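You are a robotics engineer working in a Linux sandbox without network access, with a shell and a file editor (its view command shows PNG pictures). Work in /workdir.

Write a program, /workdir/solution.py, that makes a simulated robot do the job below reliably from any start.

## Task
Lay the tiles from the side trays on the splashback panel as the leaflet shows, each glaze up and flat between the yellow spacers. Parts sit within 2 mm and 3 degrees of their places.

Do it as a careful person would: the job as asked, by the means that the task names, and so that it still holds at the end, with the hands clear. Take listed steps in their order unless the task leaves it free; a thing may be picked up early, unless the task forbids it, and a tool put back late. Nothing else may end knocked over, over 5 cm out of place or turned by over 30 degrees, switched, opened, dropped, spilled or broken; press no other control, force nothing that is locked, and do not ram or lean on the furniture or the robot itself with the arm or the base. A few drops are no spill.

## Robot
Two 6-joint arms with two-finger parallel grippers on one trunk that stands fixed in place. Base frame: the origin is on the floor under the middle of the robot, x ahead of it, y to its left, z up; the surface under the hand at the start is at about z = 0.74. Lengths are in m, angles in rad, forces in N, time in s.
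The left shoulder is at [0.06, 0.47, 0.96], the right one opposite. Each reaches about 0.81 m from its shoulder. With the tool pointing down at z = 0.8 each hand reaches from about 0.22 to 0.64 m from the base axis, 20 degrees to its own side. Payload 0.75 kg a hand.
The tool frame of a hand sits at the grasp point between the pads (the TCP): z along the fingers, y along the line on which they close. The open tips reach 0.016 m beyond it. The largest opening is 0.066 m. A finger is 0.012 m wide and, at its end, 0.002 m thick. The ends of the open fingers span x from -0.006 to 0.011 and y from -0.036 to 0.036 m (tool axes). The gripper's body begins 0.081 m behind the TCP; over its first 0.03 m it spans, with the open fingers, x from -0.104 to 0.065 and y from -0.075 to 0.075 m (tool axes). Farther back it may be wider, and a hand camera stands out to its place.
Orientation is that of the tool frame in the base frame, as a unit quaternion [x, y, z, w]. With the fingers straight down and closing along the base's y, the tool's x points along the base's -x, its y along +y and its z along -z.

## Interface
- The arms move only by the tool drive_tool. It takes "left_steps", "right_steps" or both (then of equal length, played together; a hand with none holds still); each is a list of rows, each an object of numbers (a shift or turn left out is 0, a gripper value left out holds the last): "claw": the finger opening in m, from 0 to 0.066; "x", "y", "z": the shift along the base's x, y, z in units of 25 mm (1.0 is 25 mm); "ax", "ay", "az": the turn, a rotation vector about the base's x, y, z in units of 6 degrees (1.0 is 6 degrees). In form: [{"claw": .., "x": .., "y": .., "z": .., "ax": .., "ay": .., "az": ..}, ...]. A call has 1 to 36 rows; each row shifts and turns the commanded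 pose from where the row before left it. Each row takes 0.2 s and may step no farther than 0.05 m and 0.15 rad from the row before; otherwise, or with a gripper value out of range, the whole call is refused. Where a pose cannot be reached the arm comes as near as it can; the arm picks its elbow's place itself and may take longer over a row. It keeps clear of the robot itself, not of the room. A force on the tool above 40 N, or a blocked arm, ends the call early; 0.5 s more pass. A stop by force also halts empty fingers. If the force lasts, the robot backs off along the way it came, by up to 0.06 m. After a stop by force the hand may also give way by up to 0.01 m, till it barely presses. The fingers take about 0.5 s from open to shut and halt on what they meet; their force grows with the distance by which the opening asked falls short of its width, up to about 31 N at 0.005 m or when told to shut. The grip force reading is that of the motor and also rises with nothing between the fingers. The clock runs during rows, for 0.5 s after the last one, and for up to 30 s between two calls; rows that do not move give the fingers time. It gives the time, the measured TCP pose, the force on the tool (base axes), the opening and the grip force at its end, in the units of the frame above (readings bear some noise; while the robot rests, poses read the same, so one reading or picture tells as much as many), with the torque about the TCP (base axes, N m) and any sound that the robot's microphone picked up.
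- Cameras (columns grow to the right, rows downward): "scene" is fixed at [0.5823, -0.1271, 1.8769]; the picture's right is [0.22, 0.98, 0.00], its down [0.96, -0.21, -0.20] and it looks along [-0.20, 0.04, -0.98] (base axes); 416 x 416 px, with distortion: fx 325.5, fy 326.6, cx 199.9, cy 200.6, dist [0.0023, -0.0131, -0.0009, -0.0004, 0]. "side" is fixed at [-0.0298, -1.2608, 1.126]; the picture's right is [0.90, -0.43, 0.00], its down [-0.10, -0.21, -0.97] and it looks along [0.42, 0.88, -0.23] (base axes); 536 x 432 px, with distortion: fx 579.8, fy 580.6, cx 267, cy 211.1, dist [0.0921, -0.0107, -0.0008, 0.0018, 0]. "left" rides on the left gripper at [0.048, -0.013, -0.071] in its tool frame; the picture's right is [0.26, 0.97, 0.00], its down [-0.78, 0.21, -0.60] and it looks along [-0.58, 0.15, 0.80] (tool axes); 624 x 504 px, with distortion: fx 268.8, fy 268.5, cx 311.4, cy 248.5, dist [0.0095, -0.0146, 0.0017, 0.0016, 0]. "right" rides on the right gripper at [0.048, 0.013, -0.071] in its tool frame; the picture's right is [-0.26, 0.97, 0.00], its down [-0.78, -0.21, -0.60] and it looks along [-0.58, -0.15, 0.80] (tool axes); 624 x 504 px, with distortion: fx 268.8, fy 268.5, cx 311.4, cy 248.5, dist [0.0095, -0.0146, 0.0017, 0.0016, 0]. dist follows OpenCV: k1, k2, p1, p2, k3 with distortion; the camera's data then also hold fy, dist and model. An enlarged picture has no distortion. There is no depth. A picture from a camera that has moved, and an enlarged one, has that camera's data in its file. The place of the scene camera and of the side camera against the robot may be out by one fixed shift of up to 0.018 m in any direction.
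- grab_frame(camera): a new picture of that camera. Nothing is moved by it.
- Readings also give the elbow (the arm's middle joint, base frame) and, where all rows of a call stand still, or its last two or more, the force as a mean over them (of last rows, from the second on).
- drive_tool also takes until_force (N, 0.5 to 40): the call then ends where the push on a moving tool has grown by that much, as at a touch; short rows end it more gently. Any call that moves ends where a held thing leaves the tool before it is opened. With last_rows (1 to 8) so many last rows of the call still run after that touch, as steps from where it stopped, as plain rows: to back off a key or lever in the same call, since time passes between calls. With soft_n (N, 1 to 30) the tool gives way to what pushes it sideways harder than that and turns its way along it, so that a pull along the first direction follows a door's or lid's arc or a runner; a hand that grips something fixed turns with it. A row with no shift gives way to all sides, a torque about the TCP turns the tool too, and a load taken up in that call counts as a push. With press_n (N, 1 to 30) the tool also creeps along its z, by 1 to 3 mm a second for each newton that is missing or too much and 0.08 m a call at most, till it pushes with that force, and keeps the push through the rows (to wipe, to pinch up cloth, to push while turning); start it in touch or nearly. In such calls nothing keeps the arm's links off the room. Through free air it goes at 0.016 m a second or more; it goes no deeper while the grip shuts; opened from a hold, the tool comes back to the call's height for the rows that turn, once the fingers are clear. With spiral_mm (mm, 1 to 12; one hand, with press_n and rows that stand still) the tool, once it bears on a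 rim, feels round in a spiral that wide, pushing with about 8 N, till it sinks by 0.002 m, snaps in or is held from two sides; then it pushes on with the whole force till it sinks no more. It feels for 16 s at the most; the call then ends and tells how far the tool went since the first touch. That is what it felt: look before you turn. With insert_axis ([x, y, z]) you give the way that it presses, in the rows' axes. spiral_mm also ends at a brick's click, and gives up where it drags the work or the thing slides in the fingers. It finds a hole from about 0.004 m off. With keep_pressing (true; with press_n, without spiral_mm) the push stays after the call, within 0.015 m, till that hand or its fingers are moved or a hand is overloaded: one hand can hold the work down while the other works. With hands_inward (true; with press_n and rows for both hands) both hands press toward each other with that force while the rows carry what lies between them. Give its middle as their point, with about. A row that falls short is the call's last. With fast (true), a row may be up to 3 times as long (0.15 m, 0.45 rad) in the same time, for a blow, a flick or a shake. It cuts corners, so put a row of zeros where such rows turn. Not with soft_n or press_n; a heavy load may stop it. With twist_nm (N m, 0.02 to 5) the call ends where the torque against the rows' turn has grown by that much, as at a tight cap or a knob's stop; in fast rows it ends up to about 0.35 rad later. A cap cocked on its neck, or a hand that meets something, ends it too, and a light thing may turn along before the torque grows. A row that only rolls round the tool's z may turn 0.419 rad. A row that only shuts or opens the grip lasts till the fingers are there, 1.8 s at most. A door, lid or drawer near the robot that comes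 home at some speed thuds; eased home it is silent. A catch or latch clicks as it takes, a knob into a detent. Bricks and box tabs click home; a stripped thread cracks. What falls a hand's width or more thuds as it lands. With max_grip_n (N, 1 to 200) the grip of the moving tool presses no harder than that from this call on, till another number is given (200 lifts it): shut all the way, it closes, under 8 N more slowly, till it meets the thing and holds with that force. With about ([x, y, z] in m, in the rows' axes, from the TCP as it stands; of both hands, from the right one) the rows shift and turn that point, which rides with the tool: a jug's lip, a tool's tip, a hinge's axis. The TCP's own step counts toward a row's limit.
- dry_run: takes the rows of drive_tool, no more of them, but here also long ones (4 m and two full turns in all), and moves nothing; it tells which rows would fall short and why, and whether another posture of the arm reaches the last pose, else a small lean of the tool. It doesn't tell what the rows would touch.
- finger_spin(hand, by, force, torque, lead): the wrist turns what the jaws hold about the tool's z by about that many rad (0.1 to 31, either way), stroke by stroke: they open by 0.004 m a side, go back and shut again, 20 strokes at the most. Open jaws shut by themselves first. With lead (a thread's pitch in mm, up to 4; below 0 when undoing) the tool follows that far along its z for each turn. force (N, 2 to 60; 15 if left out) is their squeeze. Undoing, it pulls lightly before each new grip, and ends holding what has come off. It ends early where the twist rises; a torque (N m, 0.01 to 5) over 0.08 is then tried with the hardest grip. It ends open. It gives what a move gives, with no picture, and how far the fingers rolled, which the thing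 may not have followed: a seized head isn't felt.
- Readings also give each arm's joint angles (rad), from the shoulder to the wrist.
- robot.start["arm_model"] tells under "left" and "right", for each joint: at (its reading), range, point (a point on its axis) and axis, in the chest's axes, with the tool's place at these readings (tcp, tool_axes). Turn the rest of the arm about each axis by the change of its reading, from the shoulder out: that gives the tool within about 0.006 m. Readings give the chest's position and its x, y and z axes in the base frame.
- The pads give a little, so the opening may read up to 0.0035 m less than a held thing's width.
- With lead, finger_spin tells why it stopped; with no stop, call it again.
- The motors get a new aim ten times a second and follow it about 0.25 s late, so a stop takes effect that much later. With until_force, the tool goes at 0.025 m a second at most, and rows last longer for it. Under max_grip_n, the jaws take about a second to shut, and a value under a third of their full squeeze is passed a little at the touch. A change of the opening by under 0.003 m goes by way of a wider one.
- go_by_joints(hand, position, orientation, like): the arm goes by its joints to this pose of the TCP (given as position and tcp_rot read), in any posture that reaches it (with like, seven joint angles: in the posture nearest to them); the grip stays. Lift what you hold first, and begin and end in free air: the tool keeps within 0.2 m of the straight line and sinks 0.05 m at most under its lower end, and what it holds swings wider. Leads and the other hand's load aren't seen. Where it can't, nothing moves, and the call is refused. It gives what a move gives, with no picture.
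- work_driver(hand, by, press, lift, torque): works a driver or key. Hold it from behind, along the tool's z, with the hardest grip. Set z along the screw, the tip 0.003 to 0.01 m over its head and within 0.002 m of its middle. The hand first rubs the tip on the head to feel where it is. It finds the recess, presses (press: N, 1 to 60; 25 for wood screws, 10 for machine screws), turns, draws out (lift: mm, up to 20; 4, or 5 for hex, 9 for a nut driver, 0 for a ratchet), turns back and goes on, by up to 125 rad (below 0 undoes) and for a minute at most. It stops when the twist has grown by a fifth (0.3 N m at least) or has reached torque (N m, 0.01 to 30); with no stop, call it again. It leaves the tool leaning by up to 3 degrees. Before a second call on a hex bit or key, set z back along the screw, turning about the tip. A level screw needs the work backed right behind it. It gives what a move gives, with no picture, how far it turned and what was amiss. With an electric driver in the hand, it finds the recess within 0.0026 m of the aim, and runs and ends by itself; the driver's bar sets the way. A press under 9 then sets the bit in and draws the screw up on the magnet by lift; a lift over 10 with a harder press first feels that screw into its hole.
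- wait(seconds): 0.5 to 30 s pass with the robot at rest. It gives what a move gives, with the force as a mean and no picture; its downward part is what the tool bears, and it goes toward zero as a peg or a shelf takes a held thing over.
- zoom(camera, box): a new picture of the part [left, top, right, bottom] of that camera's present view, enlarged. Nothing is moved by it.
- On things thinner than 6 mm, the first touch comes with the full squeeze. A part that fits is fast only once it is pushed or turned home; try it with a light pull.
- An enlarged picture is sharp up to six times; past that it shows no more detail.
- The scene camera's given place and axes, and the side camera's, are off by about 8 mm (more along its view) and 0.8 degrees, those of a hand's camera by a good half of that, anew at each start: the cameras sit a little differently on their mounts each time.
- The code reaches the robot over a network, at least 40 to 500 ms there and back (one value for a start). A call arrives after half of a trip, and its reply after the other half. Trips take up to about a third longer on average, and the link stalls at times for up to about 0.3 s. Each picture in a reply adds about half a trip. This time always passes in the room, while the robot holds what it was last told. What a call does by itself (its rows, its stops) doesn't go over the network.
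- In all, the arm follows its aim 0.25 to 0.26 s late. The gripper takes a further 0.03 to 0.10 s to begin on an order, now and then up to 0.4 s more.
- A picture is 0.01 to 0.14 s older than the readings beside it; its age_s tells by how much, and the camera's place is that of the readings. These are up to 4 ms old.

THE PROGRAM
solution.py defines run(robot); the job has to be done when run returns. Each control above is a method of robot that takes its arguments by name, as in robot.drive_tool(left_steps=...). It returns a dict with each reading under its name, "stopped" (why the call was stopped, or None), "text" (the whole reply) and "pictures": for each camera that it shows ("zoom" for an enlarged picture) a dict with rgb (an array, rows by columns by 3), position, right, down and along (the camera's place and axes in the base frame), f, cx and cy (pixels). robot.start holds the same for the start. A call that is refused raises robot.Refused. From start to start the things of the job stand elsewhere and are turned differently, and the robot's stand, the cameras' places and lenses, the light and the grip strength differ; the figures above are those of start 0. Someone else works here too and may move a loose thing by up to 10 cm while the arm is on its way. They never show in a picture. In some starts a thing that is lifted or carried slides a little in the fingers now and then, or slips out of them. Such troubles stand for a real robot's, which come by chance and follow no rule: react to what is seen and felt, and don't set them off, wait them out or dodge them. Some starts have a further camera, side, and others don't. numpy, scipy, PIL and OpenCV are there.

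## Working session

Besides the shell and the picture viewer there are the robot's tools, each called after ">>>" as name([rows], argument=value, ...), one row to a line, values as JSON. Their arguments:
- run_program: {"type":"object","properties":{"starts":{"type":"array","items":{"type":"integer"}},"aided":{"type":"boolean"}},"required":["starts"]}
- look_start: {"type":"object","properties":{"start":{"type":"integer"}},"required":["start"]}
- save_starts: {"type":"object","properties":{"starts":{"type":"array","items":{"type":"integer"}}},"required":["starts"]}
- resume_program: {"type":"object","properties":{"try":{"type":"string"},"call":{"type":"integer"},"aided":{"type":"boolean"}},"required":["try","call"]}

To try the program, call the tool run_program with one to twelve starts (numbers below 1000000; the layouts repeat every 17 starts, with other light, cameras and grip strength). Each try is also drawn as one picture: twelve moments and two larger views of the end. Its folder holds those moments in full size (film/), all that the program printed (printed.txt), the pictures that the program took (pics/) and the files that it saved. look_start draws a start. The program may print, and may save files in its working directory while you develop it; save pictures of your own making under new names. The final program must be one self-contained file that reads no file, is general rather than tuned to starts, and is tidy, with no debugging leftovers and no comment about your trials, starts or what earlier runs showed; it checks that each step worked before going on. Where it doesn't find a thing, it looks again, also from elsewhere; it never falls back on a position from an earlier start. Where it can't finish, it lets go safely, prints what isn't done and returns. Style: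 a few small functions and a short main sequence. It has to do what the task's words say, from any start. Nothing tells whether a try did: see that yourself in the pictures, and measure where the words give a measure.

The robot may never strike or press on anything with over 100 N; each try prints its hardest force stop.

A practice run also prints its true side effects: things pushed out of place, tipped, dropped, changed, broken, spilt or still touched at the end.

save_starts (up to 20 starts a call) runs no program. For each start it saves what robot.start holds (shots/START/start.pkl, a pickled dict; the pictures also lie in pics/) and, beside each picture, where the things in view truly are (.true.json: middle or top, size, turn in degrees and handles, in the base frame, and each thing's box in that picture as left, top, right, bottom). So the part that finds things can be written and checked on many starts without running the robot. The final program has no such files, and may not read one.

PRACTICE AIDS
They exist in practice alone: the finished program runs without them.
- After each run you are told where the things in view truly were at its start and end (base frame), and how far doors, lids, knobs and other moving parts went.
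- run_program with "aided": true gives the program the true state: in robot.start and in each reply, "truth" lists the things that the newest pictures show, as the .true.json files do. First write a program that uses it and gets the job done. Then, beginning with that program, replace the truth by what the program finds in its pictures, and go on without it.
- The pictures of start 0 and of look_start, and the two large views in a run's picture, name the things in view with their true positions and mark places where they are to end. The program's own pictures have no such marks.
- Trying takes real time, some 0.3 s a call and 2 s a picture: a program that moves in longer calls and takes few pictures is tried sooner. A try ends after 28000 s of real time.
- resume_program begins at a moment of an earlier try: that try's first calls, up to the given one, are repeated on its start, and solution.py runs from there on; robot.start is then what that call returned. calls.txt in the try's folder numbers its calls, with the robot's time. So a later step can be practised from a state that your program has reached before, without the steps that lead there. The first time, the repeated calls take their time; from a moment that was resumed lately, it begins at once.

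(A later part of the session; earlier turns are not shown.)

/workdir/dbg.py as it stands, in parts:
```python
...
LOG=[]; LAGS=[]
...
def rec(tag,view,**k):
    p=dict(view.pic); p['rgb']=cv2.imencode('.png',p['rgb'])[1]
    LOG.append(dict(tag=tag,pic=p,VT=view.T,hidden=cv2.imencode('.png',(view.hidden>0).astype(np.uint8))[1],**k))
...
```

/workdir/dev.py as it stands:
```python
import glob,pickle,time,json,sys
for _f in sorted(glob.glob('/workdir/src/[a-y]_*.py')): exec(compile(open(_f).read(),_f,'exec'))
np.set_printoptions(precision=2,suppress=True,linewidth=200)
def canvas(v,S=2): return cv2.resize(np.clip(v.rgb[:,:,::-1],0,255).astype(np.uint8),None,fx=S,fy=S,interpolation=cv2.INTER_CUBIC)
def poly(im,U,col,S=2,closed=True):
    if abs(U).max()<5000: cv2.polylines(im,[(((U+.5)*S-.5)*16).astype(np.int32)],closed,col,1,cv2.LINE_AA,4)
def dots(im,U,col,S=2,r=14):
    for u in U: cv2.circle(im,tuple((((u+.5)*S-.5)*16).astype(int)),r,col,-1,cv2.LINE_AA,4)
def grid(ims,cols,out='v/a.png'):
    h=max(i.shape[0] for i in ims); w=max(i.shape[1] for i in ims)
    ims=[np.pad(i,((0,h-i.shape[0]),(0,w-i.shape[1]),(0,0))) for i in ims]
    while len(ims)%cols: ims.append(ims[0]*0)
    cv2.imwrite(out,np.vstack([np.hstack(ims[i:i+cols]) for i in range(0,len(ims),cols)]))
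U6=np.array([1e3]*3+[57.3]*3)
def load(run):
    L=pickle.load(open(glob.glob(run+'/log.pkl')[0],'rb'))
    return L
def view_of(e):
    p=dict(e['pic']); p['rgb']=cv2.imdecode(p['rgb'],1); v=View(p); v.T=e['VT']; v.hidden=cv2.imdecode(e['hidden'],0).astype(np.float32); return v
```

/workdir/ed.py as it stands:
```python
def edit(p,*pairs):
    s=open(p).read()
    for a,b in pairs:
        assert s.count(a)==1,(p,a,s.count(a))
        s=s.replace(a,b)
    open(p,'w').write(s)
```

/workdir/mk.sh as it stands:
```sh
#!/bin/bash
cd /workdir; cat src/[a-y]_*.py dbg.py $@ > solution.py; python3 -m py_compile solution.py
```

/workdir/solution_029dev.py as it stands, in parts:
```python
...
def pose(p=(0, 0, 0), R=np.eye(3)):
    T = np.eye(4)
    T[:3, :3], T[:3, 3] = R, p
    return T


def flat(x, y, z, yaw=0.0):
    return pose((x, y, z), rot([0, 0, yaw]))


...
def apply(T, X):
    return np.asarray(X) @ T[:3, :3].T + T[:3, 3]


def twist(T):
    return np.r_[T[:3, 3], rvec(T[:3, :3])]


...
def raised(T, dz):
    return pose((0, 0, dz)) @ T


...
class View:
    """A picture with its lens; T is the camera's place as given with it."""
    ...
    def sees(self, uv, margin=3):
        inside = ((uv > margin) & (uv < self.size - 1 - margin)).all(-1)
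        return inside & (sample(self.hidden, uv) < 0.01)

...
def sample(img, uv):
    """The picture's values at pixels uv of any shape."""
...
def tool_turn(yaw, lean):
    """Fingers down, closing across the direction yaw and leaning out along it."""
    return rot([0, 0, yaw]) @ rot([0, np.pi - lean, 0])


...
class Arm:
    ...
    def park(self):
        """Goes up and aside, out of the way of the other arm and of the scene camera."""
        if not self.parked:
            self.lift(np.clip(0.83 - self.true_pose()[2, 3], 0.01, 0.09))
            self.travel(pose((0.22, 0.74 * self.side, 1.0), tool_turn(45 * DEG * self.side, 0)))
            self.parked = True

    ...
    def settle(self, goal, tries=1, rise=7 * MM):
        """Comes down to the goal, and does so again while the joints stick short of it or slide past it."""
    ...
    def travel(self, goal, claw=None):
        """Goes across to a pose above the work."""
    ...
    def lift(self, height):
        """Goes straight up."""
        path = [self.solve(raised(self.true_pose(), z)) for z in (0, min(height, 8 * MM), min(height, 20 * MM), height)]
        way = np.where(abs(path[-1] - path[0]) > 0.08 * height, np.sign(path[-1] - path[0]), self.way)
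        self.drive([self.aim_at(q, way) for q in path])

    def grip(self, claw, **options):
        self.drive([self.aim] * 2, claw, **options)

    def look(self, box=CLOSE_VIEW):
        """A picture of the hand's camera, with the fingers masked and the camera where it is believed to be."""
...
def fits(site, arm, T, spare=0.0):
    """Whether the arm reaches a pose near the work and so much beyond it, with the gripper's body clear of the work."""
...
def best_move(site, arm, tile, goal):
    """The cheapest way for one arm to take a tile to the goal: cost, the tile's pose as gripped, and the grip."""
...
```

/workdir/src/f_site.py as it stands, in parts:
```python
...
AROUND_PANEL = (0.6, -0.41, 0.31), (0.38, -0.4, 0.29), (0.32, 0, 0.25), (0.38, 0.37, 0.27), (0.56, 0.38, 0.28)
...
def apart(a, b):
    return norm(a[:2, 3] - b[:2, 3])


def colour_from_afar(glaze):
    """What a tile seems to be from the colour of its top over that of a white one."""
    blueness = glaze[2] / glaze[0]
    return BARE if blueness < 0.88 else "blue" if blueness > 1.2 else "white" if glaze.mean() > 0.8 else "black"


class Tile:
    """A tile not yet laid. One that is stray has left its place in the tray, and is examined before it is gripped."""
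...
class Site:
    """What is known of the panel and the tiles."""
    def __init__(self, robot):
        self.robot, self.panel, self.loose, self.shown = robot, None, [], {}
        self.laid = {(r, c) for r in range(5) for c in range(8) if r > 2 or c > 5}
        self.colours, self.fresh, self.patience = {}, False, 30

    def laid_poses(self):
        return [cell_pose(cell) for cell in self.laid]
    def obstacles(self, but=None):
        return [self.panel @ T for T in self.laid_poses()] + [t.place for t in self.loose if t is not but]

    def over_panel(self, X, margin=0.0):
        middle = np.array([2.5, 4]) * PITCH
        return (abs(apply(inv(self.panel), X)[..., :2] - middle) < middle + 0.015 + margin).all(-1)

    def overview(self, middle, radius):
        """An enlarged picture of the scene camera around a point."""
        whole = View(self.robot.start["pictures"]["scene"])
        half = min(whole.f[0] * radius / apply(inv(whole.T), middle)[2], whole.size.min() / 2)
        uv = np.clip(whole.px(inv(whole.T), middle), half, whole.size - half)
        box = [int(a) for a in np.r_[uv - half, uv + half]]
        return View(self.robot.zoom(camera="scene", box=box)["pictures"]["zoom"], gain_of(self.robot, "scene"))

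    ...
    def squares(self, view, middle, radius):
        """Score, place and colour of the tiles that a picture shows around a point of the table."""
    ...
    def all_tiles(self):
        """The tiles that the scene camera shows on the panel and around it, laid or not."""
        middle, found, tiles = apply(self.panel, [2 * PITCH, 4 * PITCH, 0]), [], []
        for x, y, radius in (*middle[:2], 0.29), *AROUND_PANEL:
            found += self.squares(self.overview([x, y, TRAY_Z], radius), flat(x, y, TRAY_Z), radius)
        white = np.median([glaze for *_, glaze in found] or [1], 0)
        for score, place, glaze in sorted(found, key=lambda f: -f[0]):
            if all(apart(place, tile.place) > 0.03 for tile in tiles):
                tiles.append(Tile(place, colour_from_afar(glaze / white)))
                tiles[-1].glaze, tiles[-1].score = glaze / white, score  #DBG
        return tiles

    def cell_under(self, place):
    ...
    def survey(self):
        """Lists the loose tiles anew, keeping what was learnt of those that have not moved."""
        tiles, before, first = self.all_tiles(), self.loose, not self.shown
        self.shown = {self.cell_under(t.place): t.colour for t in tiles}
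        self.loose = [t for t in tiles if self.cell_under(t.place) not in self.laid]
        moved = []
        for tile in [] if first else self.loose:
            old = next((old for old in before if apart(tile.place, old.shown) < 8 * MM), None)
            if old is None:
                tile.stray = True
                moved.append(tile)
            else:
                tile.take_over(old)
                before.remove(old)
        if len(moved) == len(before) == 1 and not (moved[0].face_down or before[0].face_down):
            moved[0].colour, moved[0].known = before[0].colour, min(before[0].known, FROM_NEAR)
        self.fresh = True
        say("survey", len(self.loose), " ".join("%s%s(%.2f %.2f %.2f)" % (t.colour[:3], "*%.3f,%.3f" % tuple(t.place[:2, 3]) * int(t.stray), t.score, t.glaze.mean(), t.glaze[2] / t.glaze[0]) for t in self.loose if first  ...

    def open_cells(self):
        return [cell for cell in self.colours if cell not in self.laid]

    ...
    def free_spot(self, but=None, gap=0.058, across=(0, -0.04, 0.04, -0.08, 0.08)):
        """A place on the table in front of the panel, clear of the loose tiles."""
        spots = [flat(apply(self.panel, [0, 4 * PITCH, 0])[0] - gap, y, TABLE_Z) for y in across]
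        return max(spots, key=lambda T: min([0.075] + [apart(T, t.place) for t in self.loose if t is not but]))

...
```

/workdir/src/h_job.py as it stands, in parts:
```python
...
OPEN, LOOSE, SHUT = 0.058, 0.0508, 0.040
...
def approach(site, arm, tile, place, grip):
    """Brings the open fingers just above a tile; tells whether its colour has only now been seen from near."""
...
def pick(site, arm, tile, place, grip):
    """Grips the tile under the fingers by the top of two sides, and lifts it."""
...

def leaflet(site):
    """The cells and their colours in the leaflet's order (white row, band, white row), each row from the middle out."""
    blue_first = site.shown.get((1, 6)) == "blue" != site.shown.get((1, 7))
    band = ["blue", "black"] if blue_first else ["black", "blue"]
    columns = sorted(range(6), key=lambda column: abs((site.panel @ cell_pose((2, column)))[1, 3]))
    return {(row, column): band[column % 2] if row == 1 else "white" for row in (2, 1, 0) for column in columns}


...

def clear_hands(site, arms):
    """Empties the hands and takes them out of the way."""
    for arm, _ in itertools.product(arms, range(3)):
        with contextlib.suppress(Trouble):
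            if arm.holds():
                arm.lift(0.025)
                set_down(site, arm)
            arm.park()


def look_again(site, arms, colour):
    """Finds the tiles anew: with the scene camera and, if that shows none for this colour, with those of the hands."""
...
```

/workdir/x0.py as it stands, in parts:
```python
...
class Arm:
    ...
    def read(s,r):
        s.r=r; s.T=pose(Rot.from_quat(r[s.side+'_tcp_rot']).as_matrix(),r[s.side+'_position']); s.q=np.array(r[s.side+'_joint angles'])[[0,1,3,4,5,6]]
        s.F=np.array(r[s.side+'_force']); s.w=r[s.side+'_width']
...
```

View /workdir/v/a.png

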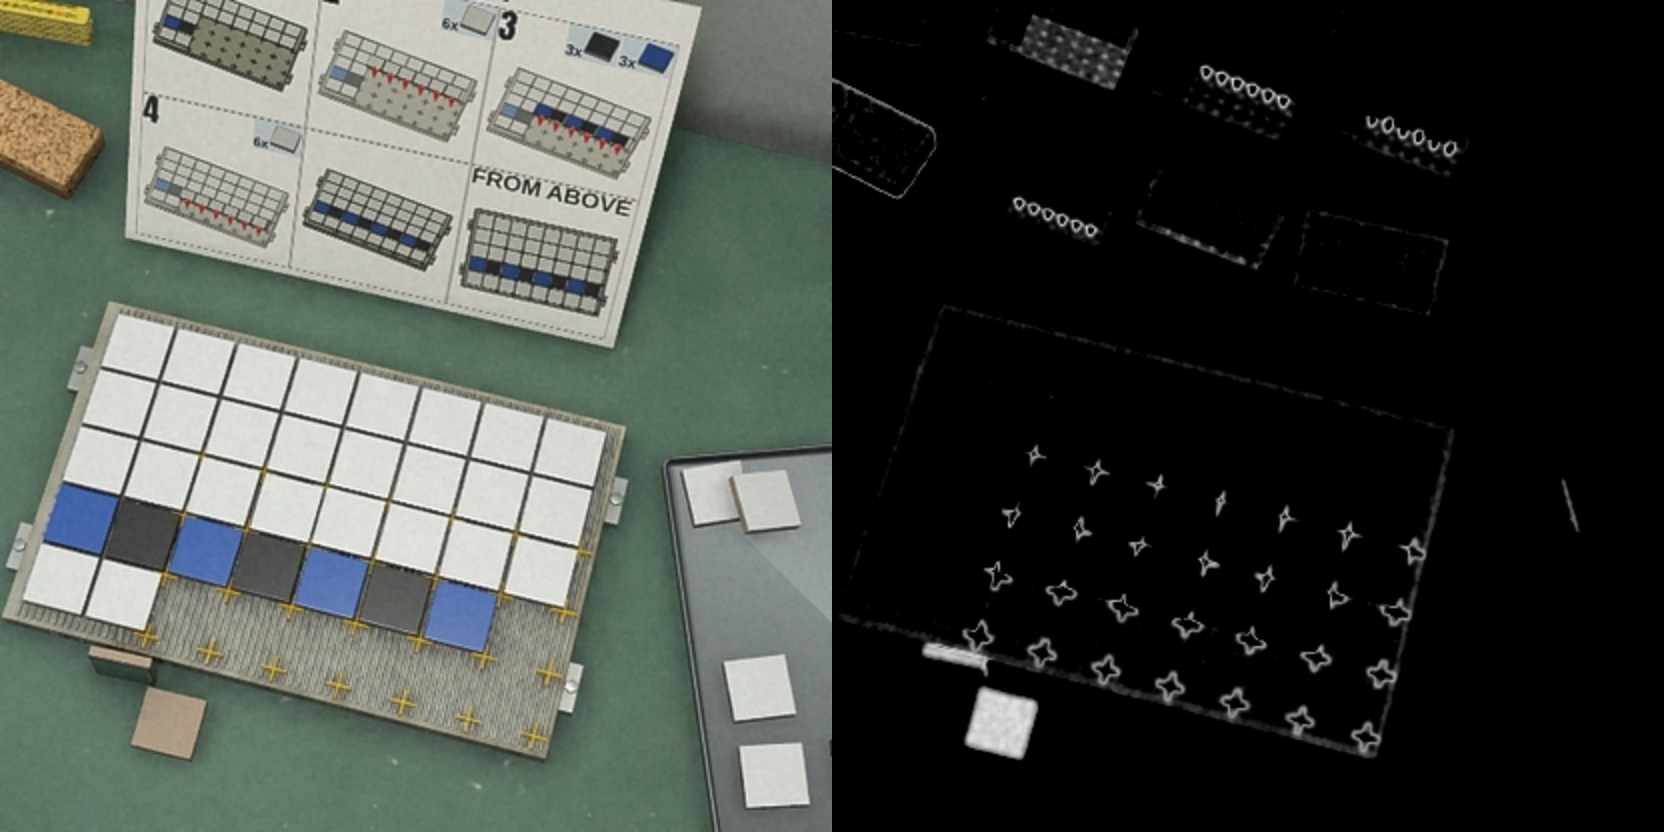

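```bash
cd /workdir && python3 - <<'EOF'
from ed import edit
edit('src/f_site.py',
('''        self.colours, self.fresh, self.patience = {}, False, 30
''','''        self.colours, self.fresh, self.patience = {}, False, 30
        self.views, self.white, self.clutter = [], np.ones(3), []
'''),
('''        middle, found, tiles = apply(self.panel, [2 * PITCH, 4 * PITCH, 0]), [], []
        for x, y, radius in (*middle[:2], 0.29), *AROUND_PANEL:
            found += self.squares(self.overview([x, y, TRAY_Z], radius), flat(x, y, TRAY_Z), radius)
        white = np.median([glaze for *_, glaze in found] or [1], 0)
        for score, place, glaze in sorted(found, key=lambda f: -f[0]):
            if all(apart(place, tile.place) > 0.03 for tile in tiles):
                tiles.append(Tile(place, colour_from_afar(glaze / white)))
                tiles[-1].glaze, tiles[-1].score = glaze / white, score  #DBG
        return tiles
''','''        windows, found, tiles = [(*apply(self.panel, [2 * PITCH, 4 * PITCH, 0])[:2], 0.29), *AROUND_PANEL], [], []
        self.views = [self.overview([x, y, TRAY_Z], radius) for x, y, radius in windows]
        for view, (x, y, radius) in zip(self.views, windows):
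            found += self.squares(view, flat(x, y, TRAY_Z), radius)
        self.white = np.median([glaze for *_, glaze in found] or [1], 0)
        for score, place, glaze in sorted(found, key=lambda f: -f[0]):
            if all(apart(place, tile.place) > 0.03 for tile in tiles):
                tiles.append(Tile(place, colour_from_afar(glaze / self.white)))
                tiles[-1].glaze, tiles[-1].score = glaze / self.white, score  #DBG
        return tiles

    def standing_tiles(self):
        """Where the last survey shows the bare upper edge of a tile that stands upright; x runs across that edge."""
        x, y = np.mgrid[0.22:0.8:MM, -0.66:0.66:MM]
        X, bare, found = np.dstack([x, y, np.full_like(x, TABLE_Z + 2 * HALF)]), np.zeros(x.shape, np.uint8), []
        for view in self.views:
            uv = view.px(inv(view.T), X)
            red, green, blue = np.moveaxis(sample(cv2.GaussianBlur(view.rgb, (0, 0), 0.7), uv) / self.white, -1, 0)
            bare |= view.sees(uv) & (green < 0.94 * red) & (blue < green) & (blue > 0.62 * red)
        bare = cv2.morphologyEx(bare, cv2.MORPH_OPEN, np.ones((3, 3)))
        for outline in cv2.findContours(bare, cv2.RETR_EXTERNAL, cv2.CHAIN_APPROX_SIMPLE)[0]:
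            (column, row), size, degrees = cv2.minAreaRect(outline)
            if 36 < max(size) < 60 and min(size) < 38:
                found.append(flat(*X[round(row), round(column), :2], TABLE_Z, (90 * (size[0] < size[1]) - degrees) * DEG))
        known = self.clutter + [tile.shown for tile in self.loose]
        return [place for place in found if all(apart(place, other) > 0.025 for other in known)]
'''),
('''        self.fresh = True
        say("survey"''','''        self.fresh, self.clutter = True, self.standing_tiles() if first else self.clutter
        say("survey"'''))
edit('src/h_job.py',
('''def leaflet(site):''','''def tip_over(site, arms, place):
    """Tips a tile that stands upright toward the side with more room, with the shut fingers."""
    def room(T):
        landing = T @ pose((0.035, 0, 0))
        return min(apart(landing, other) for other in site.obstacles()) - site.over_panel(landing[:3, 3])

    place = max(place, place @ flat(0, 0, 0, np.pi), key=room)
    for lean, arm in itertools.product((10, 25, 40), sorted(arms, key=lambda arm: -arm.side * place[1, 3])):
        start, end = (pose(X, tool_turn(0, lean * DEG)) @ pose((0, 0, -TIP_Z))
                      for X in apply(place, [[-0.028, 0, 0.038], [0.035, 0, 0.038]]))
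        if fits(site, arm, start, 9 * MM) and fits(site, arm, end, 9 * MM):
            say("TIP", arm.name, lean, twist(place)[[0, 1, 5]] * [1e3, 1e3, 57.3], arm.reading["clock"])  #DBG
            arm.travel(raised(start, 0.03), 4 * MM)
            arm.settle(start)
            rec("tip", arm.look(None))  #DBG
            arm.travel(end)
            rec("tip", arm.look(None))  #DBG
            return


def leaflet(site):'''),
('''    clear_hands(site, arms)
    site.survey()
    for arm in () if''','''    clear_hands(site, arms)
    site.survey()
    for place in site.standing_tiles() if len(site.loose) < len(site.open_cells()) else ():
        with contextlib.suppress(Trouble):
            tip_over(site, arms, place)
        clear_hands(site, arms)
        site.survey()
    for arm in () if'''))
EOF
cat > sab4.py <<'EOF'

# dev only: stands tiles on edge, to practise the recovery
_lay_all = lay_all
def stand(site, arms, goal, name):
    options = [(best_move(site, arm, t, goal), arm, t) for arm in arms for t in site.loose if not t.stray and t.colour == name]
    (cost, place, grip), arm, tile = min(options, key=lambda o: o[0][0])
    if cost == np.inf: return False
    for other in arms:
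        if other is not arm: other.park()
    approach(site, arm, tile, place, grip); pick(site, arm, tile, place, grip)
    g = goal @ inv(arm.mount @ arm.held)
    arm.lift(0.05); arm.travel(raised(g, 0.05)); arm.settle(g, 2, rise=0.015); arm.grip(OPEN); site.loose.remove(tile); arm.lift(0.06)
    say("STOOD", name, apply(goal, [0, 0, THICK / 2]) * 1e3); return place
def upright(x, y, z, yaw, tilt):
    T = flat(x, y, 0, yaw) @ pose(R=rot([0, tilt * DEG, 0]))
    return raised(T, z + 1 * MM - apply(T, BODY)[:, 2].min())
def lay_all(site, arms):
    dice = np.random.default_rng(int(site.panel[0, 3] * 1e6))
    front = site.free_spot()[0, 3]
    freed = []
    def tries(make, name):
        for _ in range(12):
            try: r = stand(site, arms, make(), name)
            except Trouble as t:
                say("sab trouble", t); clear_hands(site, arms); site.survey(); return
            if r is not False: freed.append(r); return
    tries(lambda: upright(front + dice.uniform(-.04, .01), dice.uniform(-.2, -.1), TABLE_Z, -dice.uniform(40, 120) * DEG, 90), "white")
    tries(lambda: upright(front + dice.uniform(-.04, .01), dice.uniform(.06, .16), TABLE_Z, dice.uniform(40, 120) * DEG, 90), "black")
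    tries(lambda: upright(*freed[0][:2, 3], TRAY_Z, -dice.uniform(60, 130) * DEG, 90), "white")
    side = apply(site.panel, [dice.uniform(0, .03), 8 * PITCH + .015 + .016, 0])
    tries(lambda: upright(*side[:2], TABLE_Z, dice.uniform(85, 95) * DEG, dice.uniform(65, 75)), "blue")
    clear_hands(site, arms)
    LOG[:] = [e for e in LOG if e["tag"] == "survey"][:6]
    for k in range(2):
        look_again(site, arms, "white")
        print("loose", len(site.loose), "standing", [twist(T)[[0, 1, 5]].round(3) for T in site.standing_tiles()], "clutter", len(site.clutter))
        if len(site.loose) == 18: break
    site.colours = {}
EOF
./mk.sh sab4.py && cat > t44.py <<'EOF'
from dev import *
o=pickle.load(open('runs/030_start92/out.pkl','rb'))
s=Site(None); s.views=[View(o['a'])]; s.white=np.array([219,221,215.])
t=time.time(); print([twist(T)[[0,1,5]]*[1e3,1e3,57.3] for T in s.standing_tiles()],time.time()-t)
EOF
python3 - <<'EOF'
import numpy as np
def say(*a): pass
exec(open('/workdir/t44.py').read())
EOF
```

```text
[array([435.  ,  41.  ,   2.12])] 0.11684203147888184
```

>>> run_program(starts=[92,80,74,77,83,57])

```text
start 92: the program crashed; ended at 108 s after 58 calls; force stops 0; side effects: none; picture: runs/031_start92/film.png
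truly, at the start (base frame, m): small black tile middle [0.526, 0.317, 0.749], turned -60.0 degrees; small black tile middle [0.462, 0.282, 0.749], turned -61.0 degrees; small black tile middle [0.399, 0.248, 0.749], turned -62.0 degrees; small blue tile middle [0.495, 0.396, 0.749], turned -25.0 degrees; small blue tile middle [0.433, 0.355, 0.749], turned -60.0 degrees; small blue tile middle [0.366, 0.311, 0.749], turned -61.0 degrees; small white tile middle [0.69, -0.511, 0.749], turned -70.0 degrees; small white tile middle [0.628, -0.55, 0.749], turned 152.0 degrees; small white tile middle [0.556, -0.56, 0.749], turned -72.0 degrees; small white tile middle [0.487, -0.584, 0.749], turned -73.0 degrees; small white tile middle [0.664, -0.444, 0.749], turned -67.0 degrees; small white tile middle [0.596, -0.469, 0.749], turned -71.0 degrees; small white tile middle [0.531, -0.492, 0.749], turned -68.0 degrees; small white tile middle [0.463, -0.517, 0.749], turned -72.0 degrees; small white tile middle [0.654, -0.362, 0.749], turned -155.0 degrees; small white tile middle [0.573, -0.402, 0.749], turned -69.0 degrees
truly, at the end (base frame, m): small black tile middle [0.526, 0.317, 0.749], turned -60.0 degrees; small black tile middle [0.462, 0.282, 0.749], turned -61.0 degrees; small black tile middle [0.402, 0.242, 0.749], turned -61.0 degrees; small blue tile middle [0.495, 0.396, 0.749], turned -25.0 degrees; small blue tile middle [0.433, 0.355, 0.749], turned -60.0 degrees; small blue tile middle [0.366, 0.311, 0.749], turned -61.0 degrees; small white tile middle [0.69, -0.511, 0.749], turned -70.0 degrees; small white tile middle [0.628, -0.55, 0.749], turned 152.0 degrees; small white tile middle [0.556, -0.56, 0.749], turned -72.0 degrees; small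 white tile middle [0.487, -0.584, 0.749], turned -73.0 degrees; small white tile middle [0.664, -0.444, 0.749], turned -67.0 degrees; small white tile middle [0.596, -0.469, 0.749], turned -71.0 degrees; small white tile middle [0.531, -0.492, 0.749], turned -68.0 degrees; small white tile middle [0.463, -0.517, 0.749], turned -72.0 degrees; small white tile middle [0.654, -0.362, 0.749], turned -155.0 degrees; small white tile middle [0.573, -0.402, 0.749], turned -69.0 degrees
Traceback (most recent call last):
  File "solution.py", line 1457, in run
    lay_all(site, arms)
    ~~~~~~~^^^^^^^^^^^^
  File "solution.py", line 1506, in lay_all
    tries(lambda: upright(*freed[0][:2, 3], TRAY_Z, -dice.uniform(60, 130) * DEG, 90), "white")
    ~~~~~^^^^^^^^^^^^^^^^^^^^^^^^^^^^^^^^^^^^^^^^^^^^^^^^^^^^^^^^^^^^^^^^^^^^^^^^^^^^^^^^^^^^^^
  File "solution.py", line 1500, in tries
    try: r = stand(site, arms, make(), name)
                               ~~~~^^
  File "solution.py", line 1506, in <lambda>
    tries(lambda: upright(*freed[0][:2, 3], TRAY_Z, -dice.uniform(60, 130) * DEG, 90), "white")
                           ~~~~~^^^
IndexError: list index out of range

start 80: the program ran to its end; ended at 316 s after 163 calls; force stops 0; side effects: none; picture: runs/031_start80/film.png
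truly, at the start (base frame, m): small black tile middle [0.57, 0.319, 0.749], turned -80.0 degrees; small black tile middle [0.498, 0.308, 0.749], turned -81.0 degrees; small black tile middle [0.427, 0.297, 0.749], turned -82.0 degrees; small blue tile middle [0.558, 0.389, 0.749], turned -84.0 degrees; small blue tile middle [0.487, 0.379, 0.749], turned -82.0 degrees; small blue tile middle [0.418, 0.368, 0.749], turned -81.0 degrees; small white tile middle [0.593, -0.481, 0.749], turned 176.0 degrees; small white tile middle [0.504, -0.477, 0.749], turned -81.0 degrees; small white tile middle [0.434, -0.489, 0.749], turned -83.0 degrees; small white tile middle [0.363, -0.5, 0.749], turned -84.0 degrees; small white tile middle [0.563, -0.394, 0.749], turned -78.0 degrees; small white tile middle [0.491, -0.406, 0.749], turned -82.0 degrees; small white tile middle [0.422, -0.418, 0.749], turned -79.0 degrees; small white tile middle [0.351, -0.429, 0.749], turned -83.0 degrees; small white tile middle [0.551, -0.325, 0.749], turned -80.0 degrees; small white tile middle [0.48, -0.337, 0.749], turned -80.0 degrees
truly, at the end (base frame, m): small black tile middle [0.362, 0.132, 0.745], turned -83.0 degrees; small black tile middle [0.498, 0.308, 0.749], turned -81.0 degrees; small black tile middle [0.427, 0.297, 0.749], turned -82.0 degrees; small blue tile middle [0.437, 0.223, 0.757], turned 7.0 degrees; small blue tile middle [0.487, 0.379, 0.749], turned -82.0 degrees; small blue tile middle [0.418, 0.368, 0.749], turned -81.0 degrees; small white tile middle [0.593, -0.481, 0.749], turned 176.0 degrees; small white tile middle [0.504, -0.477, 0.749], turned -81.0 degrees; small white tile middle [0.434, -0.489, 0.749], turned -83.0 degrees; small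 white tile middle [0.363, -0.5, 0.749], turned -84.0 degrees; small white tile middle [0.43, -0.4, 0.749], turned -67.0 degrees; small white tile middle [0.491, -0.406, 0.749], turned -82.0 degrees; small white tile middle [0.35, -0.159, 0.745], turned -93.0 degrees; small white tile middle [0.351, -0.429, 0.749], turned -83.0 degrees; small white tile middle [0.551, -0.325, 0.749], turned -80.0 degrees; small white tile middle [0.48, -0.337, 0.749], turned -80.0 degrees
loose 17 standing [array([ 0.44,  0.17, -1.46])] clutter 0
loose 17 standing [array([ 0.44,  0.17, -1.49])] clutter 0
laid 0

start 74: the program ran to its end; ended at 356 s after 175 calls; force stops 0; side effects: none; picture: runs/031_start74/film.png
truly, at the start (base frame, m): small black tile middle [0.536, 0.349, 0.749], turned -103.0 degrees; small black tile middle [0.467, 0.352, 0.749], turned -19.0 degrees; small black tile middle [0.395, 0.384, 0.749], turned -104.0 degrees; small blue tile middle [0.552, 0.418, 0.749], turned -107.0 degrees; small blue tile middle [0.483, 0.436, 0.749], turned -105.0 degrees; small blue tile middle [0.414, 0.453, 0.749], turned -103.0 degrees; small white tile middle [0.668, -0.404, 0.749], turned -76.0 degrees; small white tile middle [0.598, -0.422, 0.749], turned -77.0 degrees; small white tile middle [0.53, -0.439, 0.749], turned -78.0 degrees; small white tile middle [0.459, -0.456, 0.749], turned -79.0 degrees; small white tile middle [0.65, -0.335, 0.749], turned -73.0 degrees; small white tile middle [0.58, -0.352, 0.749], turned -77.0 degrees; small white tile middle [0.512, -0.369, 0.749], turned -74.0 degrees; small white tile middle [0.442, -0.387, 0.749], turned -78.0 degrees; small white tile middle [0.633, -0.267, 0.749],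 turned -75.0 degrees; small white tile middle [0.563, -0.284, 0.749], turned -75.0 degrees
truly, at the end (base frame, m): small black tile middle [0.536, 0.349, 0.749], turned -103.0 degrees; small black tile middle [0.357, 0.13, 0.745], turned -17.0 degrees; small black tile middle [0.395, 0.384, 0.749], turned -104.0 degrees; small blue tile middle [0.448, 0.275, 0.757], turned 9.0 degrees; small blue tile middle [0.483, 0.436, 0.749], turned -105.0 degrees; small blue tile middle [0.414, 0.453, 0.749], turned -103.0 degrees; small white tile middle [0.668, -0.404, 0.749], turned -76.0 degrees; small white tile middle [0.598, -0.422, 0.749], turned -77.0 degrees; small white tile middle [0.53, -0.439, 0.749], turned -78.0 degrees; small white tile middle [0.459, -0.456, 0.749], turned -79.0 degrees; small white tile middle [0.65, -0.335, 0.749], turned -73.0 degrees; small white tile middle [0.58, -0.352, 0.749], turned -78.0 degrees; small white tile middle [0.348, -0.165, 0.745], turned -98.0 degrees; small white tile middle [0.52, -0.343, 0.749], turned -92.0 degrees; small white tile middle [0.633, -0.267, 0.749], turned -75.0 degrees; small white tile middle [0.563, -0.284, 0.749], turned -75.0 degrees
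loose 17 standing [array([ 0.47,  0.24, -1.43])] clutter 0
loose 17 standing [array([ 0.47,  0.24, -1.42])] clutter 0
laid 0

start 77: the program ran to its end; ended at 408 s after 202 calls; force stops 0; side effects: none; picture: runs/031_start77/film.png
truly, at the start (base frame, m): small black tile middle [0.507, 0.331, 0.749], turned 94.0 degrees; small black tile middle [0.431, 0.33, 0.749], turned -80.0 degrees; small black tile middle [0.359, 0.318, 0.749], turned -81.0 degrees; small blue tile middle [0.486, 0.424, 0.749], turned 133.0 degrees; small blue tile middle [0.419, 0.401, 0.749], turned -81.0 degrees; small blue tile middle [0.349, 0.389, 0.749], turned -80.0 degrees; small white tile middle [0.636, -0.53, 0.749], turned -104.0 degrees; small white tile middle [0.565, -0.512, 0.749], turned -105.0 degrees; small white tile middle [0.497, -0.496, 0.749], turned -106.0 degrees; small white tile middle [0.427, -0.477, 0.749], turned -107.0 degrees; small white tile middle [0.652, -0.46, 0.749], turned -101.0 degrees; small white tile middle [0.582, -0.443, 0.749], turned -105.0 degrees; small white tile middle [0.514, -0.425, 0.749], turned -102.0 degrees; small white tile middle [0.444, -0.408, 0.749], turned -106.0 degrees; small white tile middle [0.669, -0.392, 0.749], turned -103.0 degrees; small white tile middle [0.608, -0.363, 0.749], turned 82.0 degrees
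truly, at the end (base frame, m): small black tile middle [0.507, 0.331, 0.749], turned 94.0 degrees; small black tile middle [0.431, 0.33, 0.749], turned -80.0 degrees; small black tile middle [0.338, 0.091, 0.745], turned 62.0 degrees; small blue tile middle [0.427, 0.225, 0.756], turned 179.0 degrees; small blue tile middle [0.419, 0.401, 0.749], turned -81.0 degrees; small blue tile middle [0.349, 0.389, 0.749], turned -80.0 degrees; small white tile middle [0.636, -0.53, 0.749], turned -104.0 degrees; small white tile middle [0.565, -0.512, 0.749], turned -105.0 degrees; small white tile middle [0.497, -0.496, 0.749], turned -106.0 degrees; small white tile middle [0.427, -0.477, 0.749], turned -107.0 degrees; small white tile middle [0.652, -0.46, 0.749], turned -101.0 degrees; small white tile middle [0.582, -0.443, 0.749], turned -105.0 degrees; small white tile middle [0.514, -0.425, 0.749], turned -102.0 degrees; small white tile middle [0.444, -0.408, 0.749], turned -106.0 degrees; small white tile middle [0.348, -0.125, 0.745], turned -176.0 degrees; small white tile middle [0.663, -0.399, 0.768], turned -13.0 degrees
loose 15 standing [array([ 0.65, -0.38,  1.33]), array([ 0.42,  0.21, -1.57]), array([ 0.35, -0.14, -1.5 ])] clutter 0
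loose 16 standing [array([ 0.65, -0.38,  1.34]), array([0.42, 0.21, 1.57])] clutter 0
laid 0

start 83: the program ran to its end; ended at 303 s after 171 calls; force stops 0; side effects: none; picture: runs/031_start83/film.png
truly, at the start (base frame, m): small black tile middle [0.535, 0.385, 0.749], turned -65.0 degrees; small black tile middle [0.468, 0.356, 0.749], turned -66.0 degrees; small black tile middle [0.402, 0.326, 0.749], turned -67.0 degrees; small blue tile middle [0.505, 0.45, 0.749], turned -69.0 degrees; small blue tile middle [0.439, 0.421, 0.749], turned -67.0 degrees; small blue tile middle [0.375, 0.392, 0.749], turned -65.0 degrees; small white tile middle [0.721, -0.439, 0.749], turned -95.0 degrees; small white tile middle [0.648, -0.433, 0.749], turned -95.0 degrees; small white tile middle [0.578, -0.428, 0.749], turned -97.0 degrees; small white tile middle [0.506, -0.421, 0.749], turned -98.0 degrees; small white tile middle [0.725, -0.367, 0.749], turned -92.0 degrees; small white tile middle [0.653, -0.362, 0.749], turned -96.0 degrees; small white tile middle [0.583, -0.356, 0.749], turned -93.0 degrees; small white tile middle [0.512, -0.35, 0.749], turned -97.0 degrees; small white tile middle [0.731, -0.298, 0.749], turned -94.0 degrees; small white tile middle [0.659, -0.291, 0.749], turned -94.0 degrees
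truly, at the end (base frame, m): small black tile middle [0.535, 0.385, 0.749], turned -65.0 degrees; small black tile middle [0.468, 0.356, 0.749], turned -66.0 degrees; small black tile middle [0.402, 0.326, 0.749], turned -67.0 degrees; small blue tile middle [0.505, 0.45, 0.749], turned -69.0 degrees; small blue tile middle [0.451, 0.268, 0.761], turned 24.0 degrees; small blue tile middle [0.375, 0.392, 0.749], turned -65.0 degrees; small white tile middle [0.721, -0.439, 0.749], turned -95.0 degrees; small white tile middle [0.648, -0.433, 0.749], turned -95.0 degrees; small white tile middle [0.578, -0.428, 0.749], turned -97.0 degrees; small white tile middle [0.506, -0.421, 0.749], turned -98.0 degrees; small white tile middle [0.731, -0.297, 0.768], turned 149.0 degrees; small white tile middle [0.653, -0.362, 0.749], turned -96.0 degrees; small white tile middle [0.583, -0.356, 0.749], turned -93.0 degrees; small white tile middle [0.512, -0.35, 0.749], turned -97.0 degrees; small white tile middle [0.362, -0.148, 0.745], turned -173.0 degrees; small white tile middle [0.66, -0.291, 0.749], turned -94.0 degrees
loose 15 standing [array([ 0.73, -0.3 ,  1.04]), array([ 0.46,  0.24, -1.19]), array([ 0.37, -0.18, -1.45])] clutter 0
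loose 16 standing [array([ 0.73, -0.3 ,  1.03]), array([ 0.46,  0.24, -1.19])] clutter 0
laid 0

start 57: the program ran to its end; ended at 331 s after 167 calls; force stops 0; side effects: none; picture: runs/031_start57/film.png
truly, at the start (base frame, m): small black tile middle [0.536, 0.349, 0.749], turned -103.0 degrees; small black tile middle [0.467, 0.352, 0.749], turned -19.0 degrees; small black tile middle [0.395, 0.384, 0.749], turned -104.0 degrees; small blue tile middle [0.552, 0.418, 0.749], turned -107.0 degrees; small blue tile middle [0.482, 0.436, 0.749], turned -105.0 degrees; small blue tile middle [0.414, 0.453, 0.749], turned -103.0 degrees; small white tile middle [0.669, -0.404, 0.749], turned -76.0 degrees; small white tile middle [0.598, -0.421, 0.749], turned -77.0 degrees; small white tile middle [0.53, -0.439, 0.749], turned -78.0 degrees; small white tile middle [0.459, -0.456, 0.749], turned -79.0 degrees; small white tile middle [0.65, -0.334, 0.749], turned -73.0 degrees; small white tile middle [0.58, -0.352, 0.749], turned -77.0 degrees; small white tile middle [0.512, -0.369, 0.749], turned -74.0 degrees; small white tile middle [0.442, -0.387, 0.749], turned -78.0 degrees; small white tile middle [0.633, -0.267, 0.749], turned -75.0 degrees; small white tile middle [0.563, -0.284, 0.749], turned -75.0 degrees
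truly, at the end (base frame, m): small black tile middle [0.536, 0.349, 0.749], turned -103.0 degrees; small black tile middle [0.467, 0.352, 0.749], turned -19.0 degrees; small black tile middle [0.395, 0.384, 0.749], turned -104.0 degrees; small blue tile middle [0.436, 0.274, 0.756], turned -87.0 degrees; small blue tile middle [0.482, 0.436, 0.749], turned -105.0 degrees; small blue tile middle [0.414, 0.453, 0.749], turned -103.0 degrees; small white tile middle [0.669, -0.404, 0.749], turned -76.0 degrees; small white tile middle [0.598, -0.421, 0.749], turned -77.0 degrees; small white tile middle [0.53, -0.439, 0.749], turned -78.0 degrees; small white tile middle [0.459, -0.456, 0.749], turned -79.0 degrees; small white tile middle [0.65, -0.334, 0.749], turned -73.0 degrees; small white tile middle [0.58, -0.352, 0.749], turned -77.0 degrees; small white tile middle [0.348, -0.117, 0.745], turned -81.0 degrees; small white tile middle [0.511, -0.342, 0.749], turned -89.0 degrees; small white tile middle [0.633, -0.267, 0.749], turned -75.0 degrees; small white tile middle [0.563, -0.284, 0.749], turned -75.0 degrees
loose 17 standing [array([ 0.74,  0.2 , -0.15]), array([ 0.44,  0.27, -1.54])] clutter 0
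loose 17 standing [array([ 0.44,  0.27, -1.54])] clutter 0
laid 0
```

```bash
cd /workdir && for s in 80 74 77 83 57; do echo == $s; grep -E "STOOD|TIP|survey|trouble" runs/031_start$s/notes.txt | tail -n +2 | cut -c1-230; done; grep -E "trouble" runs/031_start92/notes.txt; cat > t45.py <<'EOF'
from dev import *
ims=[]
for r in sys.argv[1:]:
    L=load('runs/'+r.replace('_','_start'))
    for i,e in enumerate(L):
        if e['tag']=='tip':
            im=cv2.resize(canvas(view_of(e),1),None,fx=.44,fy=.44,interpolation=cv2.INTER_AREA); cv2.putText(im,'%s %d'%(r,i),(5,20),0,.6,(0,0,255),2); ims.append(im)
print(len(ims)); grid(ims,6)
EOF
python3 t45.py 031_80 031_74 031_77 031_83 031_57
```

```text
== 80
STOOD white [ 348.5  -197.75  765.  ]
STOOD black [353.4  100.44 765.  ]
STOOD white [ 426.6  -431.46  769.  ]
STOOD blue [419.37 217.91 765.04]
survey 15 bar*0.365,0.113(0.68 0.88 0.78) unshown []
TIP left 10 [438.   173.    96.18] 212.3
survey 15 bar*0.365,0.113(0.69 0.88 0.78) unshown []
TIP right 10 [ 431.   -430.     96.72] 177.9
survey 16 bar*0.365,0.113(0.69 0.88 0.77) whi*0.433,-0.408(0.53 1.04 0.98) unshown []
TIP right 10 [ 352.   -198.     87.28] 257.8
survey 17 whi*0.353,-0.171(0.74 1.05 0.92) bar*0.365,0.113(0.69 0.83 0.79) whi*0.433,-0.408(0.54 0.99 1.01) unshown []
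survey 17 whi*0.353,-0.171(0.74 1.05 0.92) bar*0.365,0.113(0.69 0.83 0.79) whi*0.433,-0.408(0.54 0.99 1.00) unshown []
TIP left 10 [439.   173.    96.35] 236.3
survey 17 whi*0.353,-0.171(0.74 1.05 0.91) bar*0.365,0.113(0.69 0.83 0.79) whi*0.433,-0.408(0.54 0.99 1.00) unshown []
== 74
STOOD white [ 339.27 -196.2   765.  ]
STOOD black [368.25 159.38 765.  ]
STOOD white [ 523.04 -384.98  769.  ]
STOOD blue [455.17 274.8  765.2 ]
survey 14  unshown []
TIP right 10 [ 538.  -383.    82.1] 182.2
survey 15 whi*0.532,-0.353(0.58 1.02 1.00) unshown []
TIP left 10 [471.   238.    98.75] 218.7
survey 15 whi*0.532,-0.353(0.57 1.02 1.00) unshown []
TIP left 10 [ 386.    143.   -106.71] 267.7
survey 16 whi*0.532,-0.353(0.58 1.02 1.00) bla*0.374,0.124(0.56 0.38 1.00) unshown []
TIP right 10 [ 360.   -199.     82.41] 242.9
survey 17 whi*0.362,-0.173(0.73 1.13 1.07) whi*0.532,-0.353(0.58 1.02 1.00) bla*0.374,0.124(0.56 0.38 1.00) unshown []
survey 17 whi*0.362,-0.173(0.73 1.13 1.07) whi*0.532,-0.353(0.58 1.02 1.00) bla*0.374,0.124(0.56 0.39 1.00) unshown []
TIP left 10 [471.   238.    98.14] 293.0
survey 17 whi*0.362,-0.173(0.73 1.12 1.07) whi*0.532,-0.353(0.58 1.02 1.00) bla*0.374,0.124(0.56 0.38 1.00) unshown []
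== 77
STOOD white [ 350.28 -145.4   765.  ]
STOOD black [348.07 123.23 765.  ]
STOOD white [ 660.5 -387.9  769. ]
STOOD blue [423.88 239.58 765.15]
survey 14  unshown []
TIP right 10 [ 654.   -385.     75.97] 184.9
survey 14  unshown []
TIP left 10 [425.   206.    90.01] 221.6
survey 14  unshown []
TIP left 10 [ 348.    120.   -118.31] 271.2
survey 15 bla*0.335,0.098(0.40 0.63 1.05) unshown []
TIP right 10 [ 348.   -144.     94.41] 246.7
survey 15 bla*0.335,0.098(0.40 0.63 1.06) unshown []
survey 15 bla*0.335,0.098(0.40 0.63 1.06) unshown []
TIP right 10 [ 654.   -384.     76.61] 321.4
survey 15 bla*0.335,0.098(0.41 0.63 1.06) unshown []
TIP left 10 [425.   206.    90.01] 296.5
survey 15 bla*0.335,0.098(0.41 0.63 1.06) unshown []
TIP right 10 [ 348.   -144.     94.41] 352.2
survey 16 whi*0.342,-0.116(0.74 0.99 1.02) bla*0.335,0.098(0.41 0.61 1.06) unshown []
== 83
STOOD white [ 362.69 -184.29  765.  ]
sab trouble a tile was lost from sight
survey 17  unshown []
STOOD white [ 730.99 -307.82  769.  ]
STOOD blue [443.59 276.04 765.44]
survey 15  unshown []
survey 15  unshown []
TIP left 10 [463.   242.   111.81] 193.2
survey 15  unshown []
TIP right 10 [ 370.   -177.     97.13] 158.6
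survey 15  unshown []
survey 15  unshown []
survey 15  unshown []
TIP left 10 [463.   242.   111.81] 220.3
survey 15  unshown []
TIP right 10 [ 370.   -178.     97.13] 242.8
survey 16 whi*0.363,-0.154(0.75 1.05 1.00) unshown []
== 57
STOOD white [ 340.21 -137.01  765.  ]
sab trouble a tile was lost from sight
survey 17  unshown []
STOOD white [ 505.68 -359.5   769.  ]
STOOD blue [431.01 299.62 765.46]
survey 15  unshown []
TIP right 10 [ 500.   -352.     90.01] 173.3
survey 16 whi*0.504,-0.327(0.72 1.03 0.98) unshown []
TIP left 10 [436.   265.    91.92] 211.2
survey 16 whi*0.504,-0.327(0.71 1.03 0.98) unshown []
TIP right 10 [ 347.   -126.     98.14] 235.8
survey 17 whi*0.344,-0.098(0.75 1.14 1.05) whi*0.504,-0.327(0.72 1.02 1.00) unshown []
survey 17 whi*0.344,-0.098(0.75 1.14 1.05) whi*0.504,-0.327(0.72 1.02 1.00) unshown []
survey 17 whi*0.344,-0.098(0.75 1.14 1.05) whi*0.504,-0.327(0.71 1.02 1.00) unshown []
TIP left 10 [437.   265.    91.74] 260.5
survey 17 whi*0.344,-0.098(0.75 1.14 1.05) whi*0.504,-0.327(0.72 1.02 1.00) unshown []
sab trouble a tile is not where it was
sab trouble stopped in row 4 (left hand): the held thing left the tool; the commanded pose is now the measured one
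48
```

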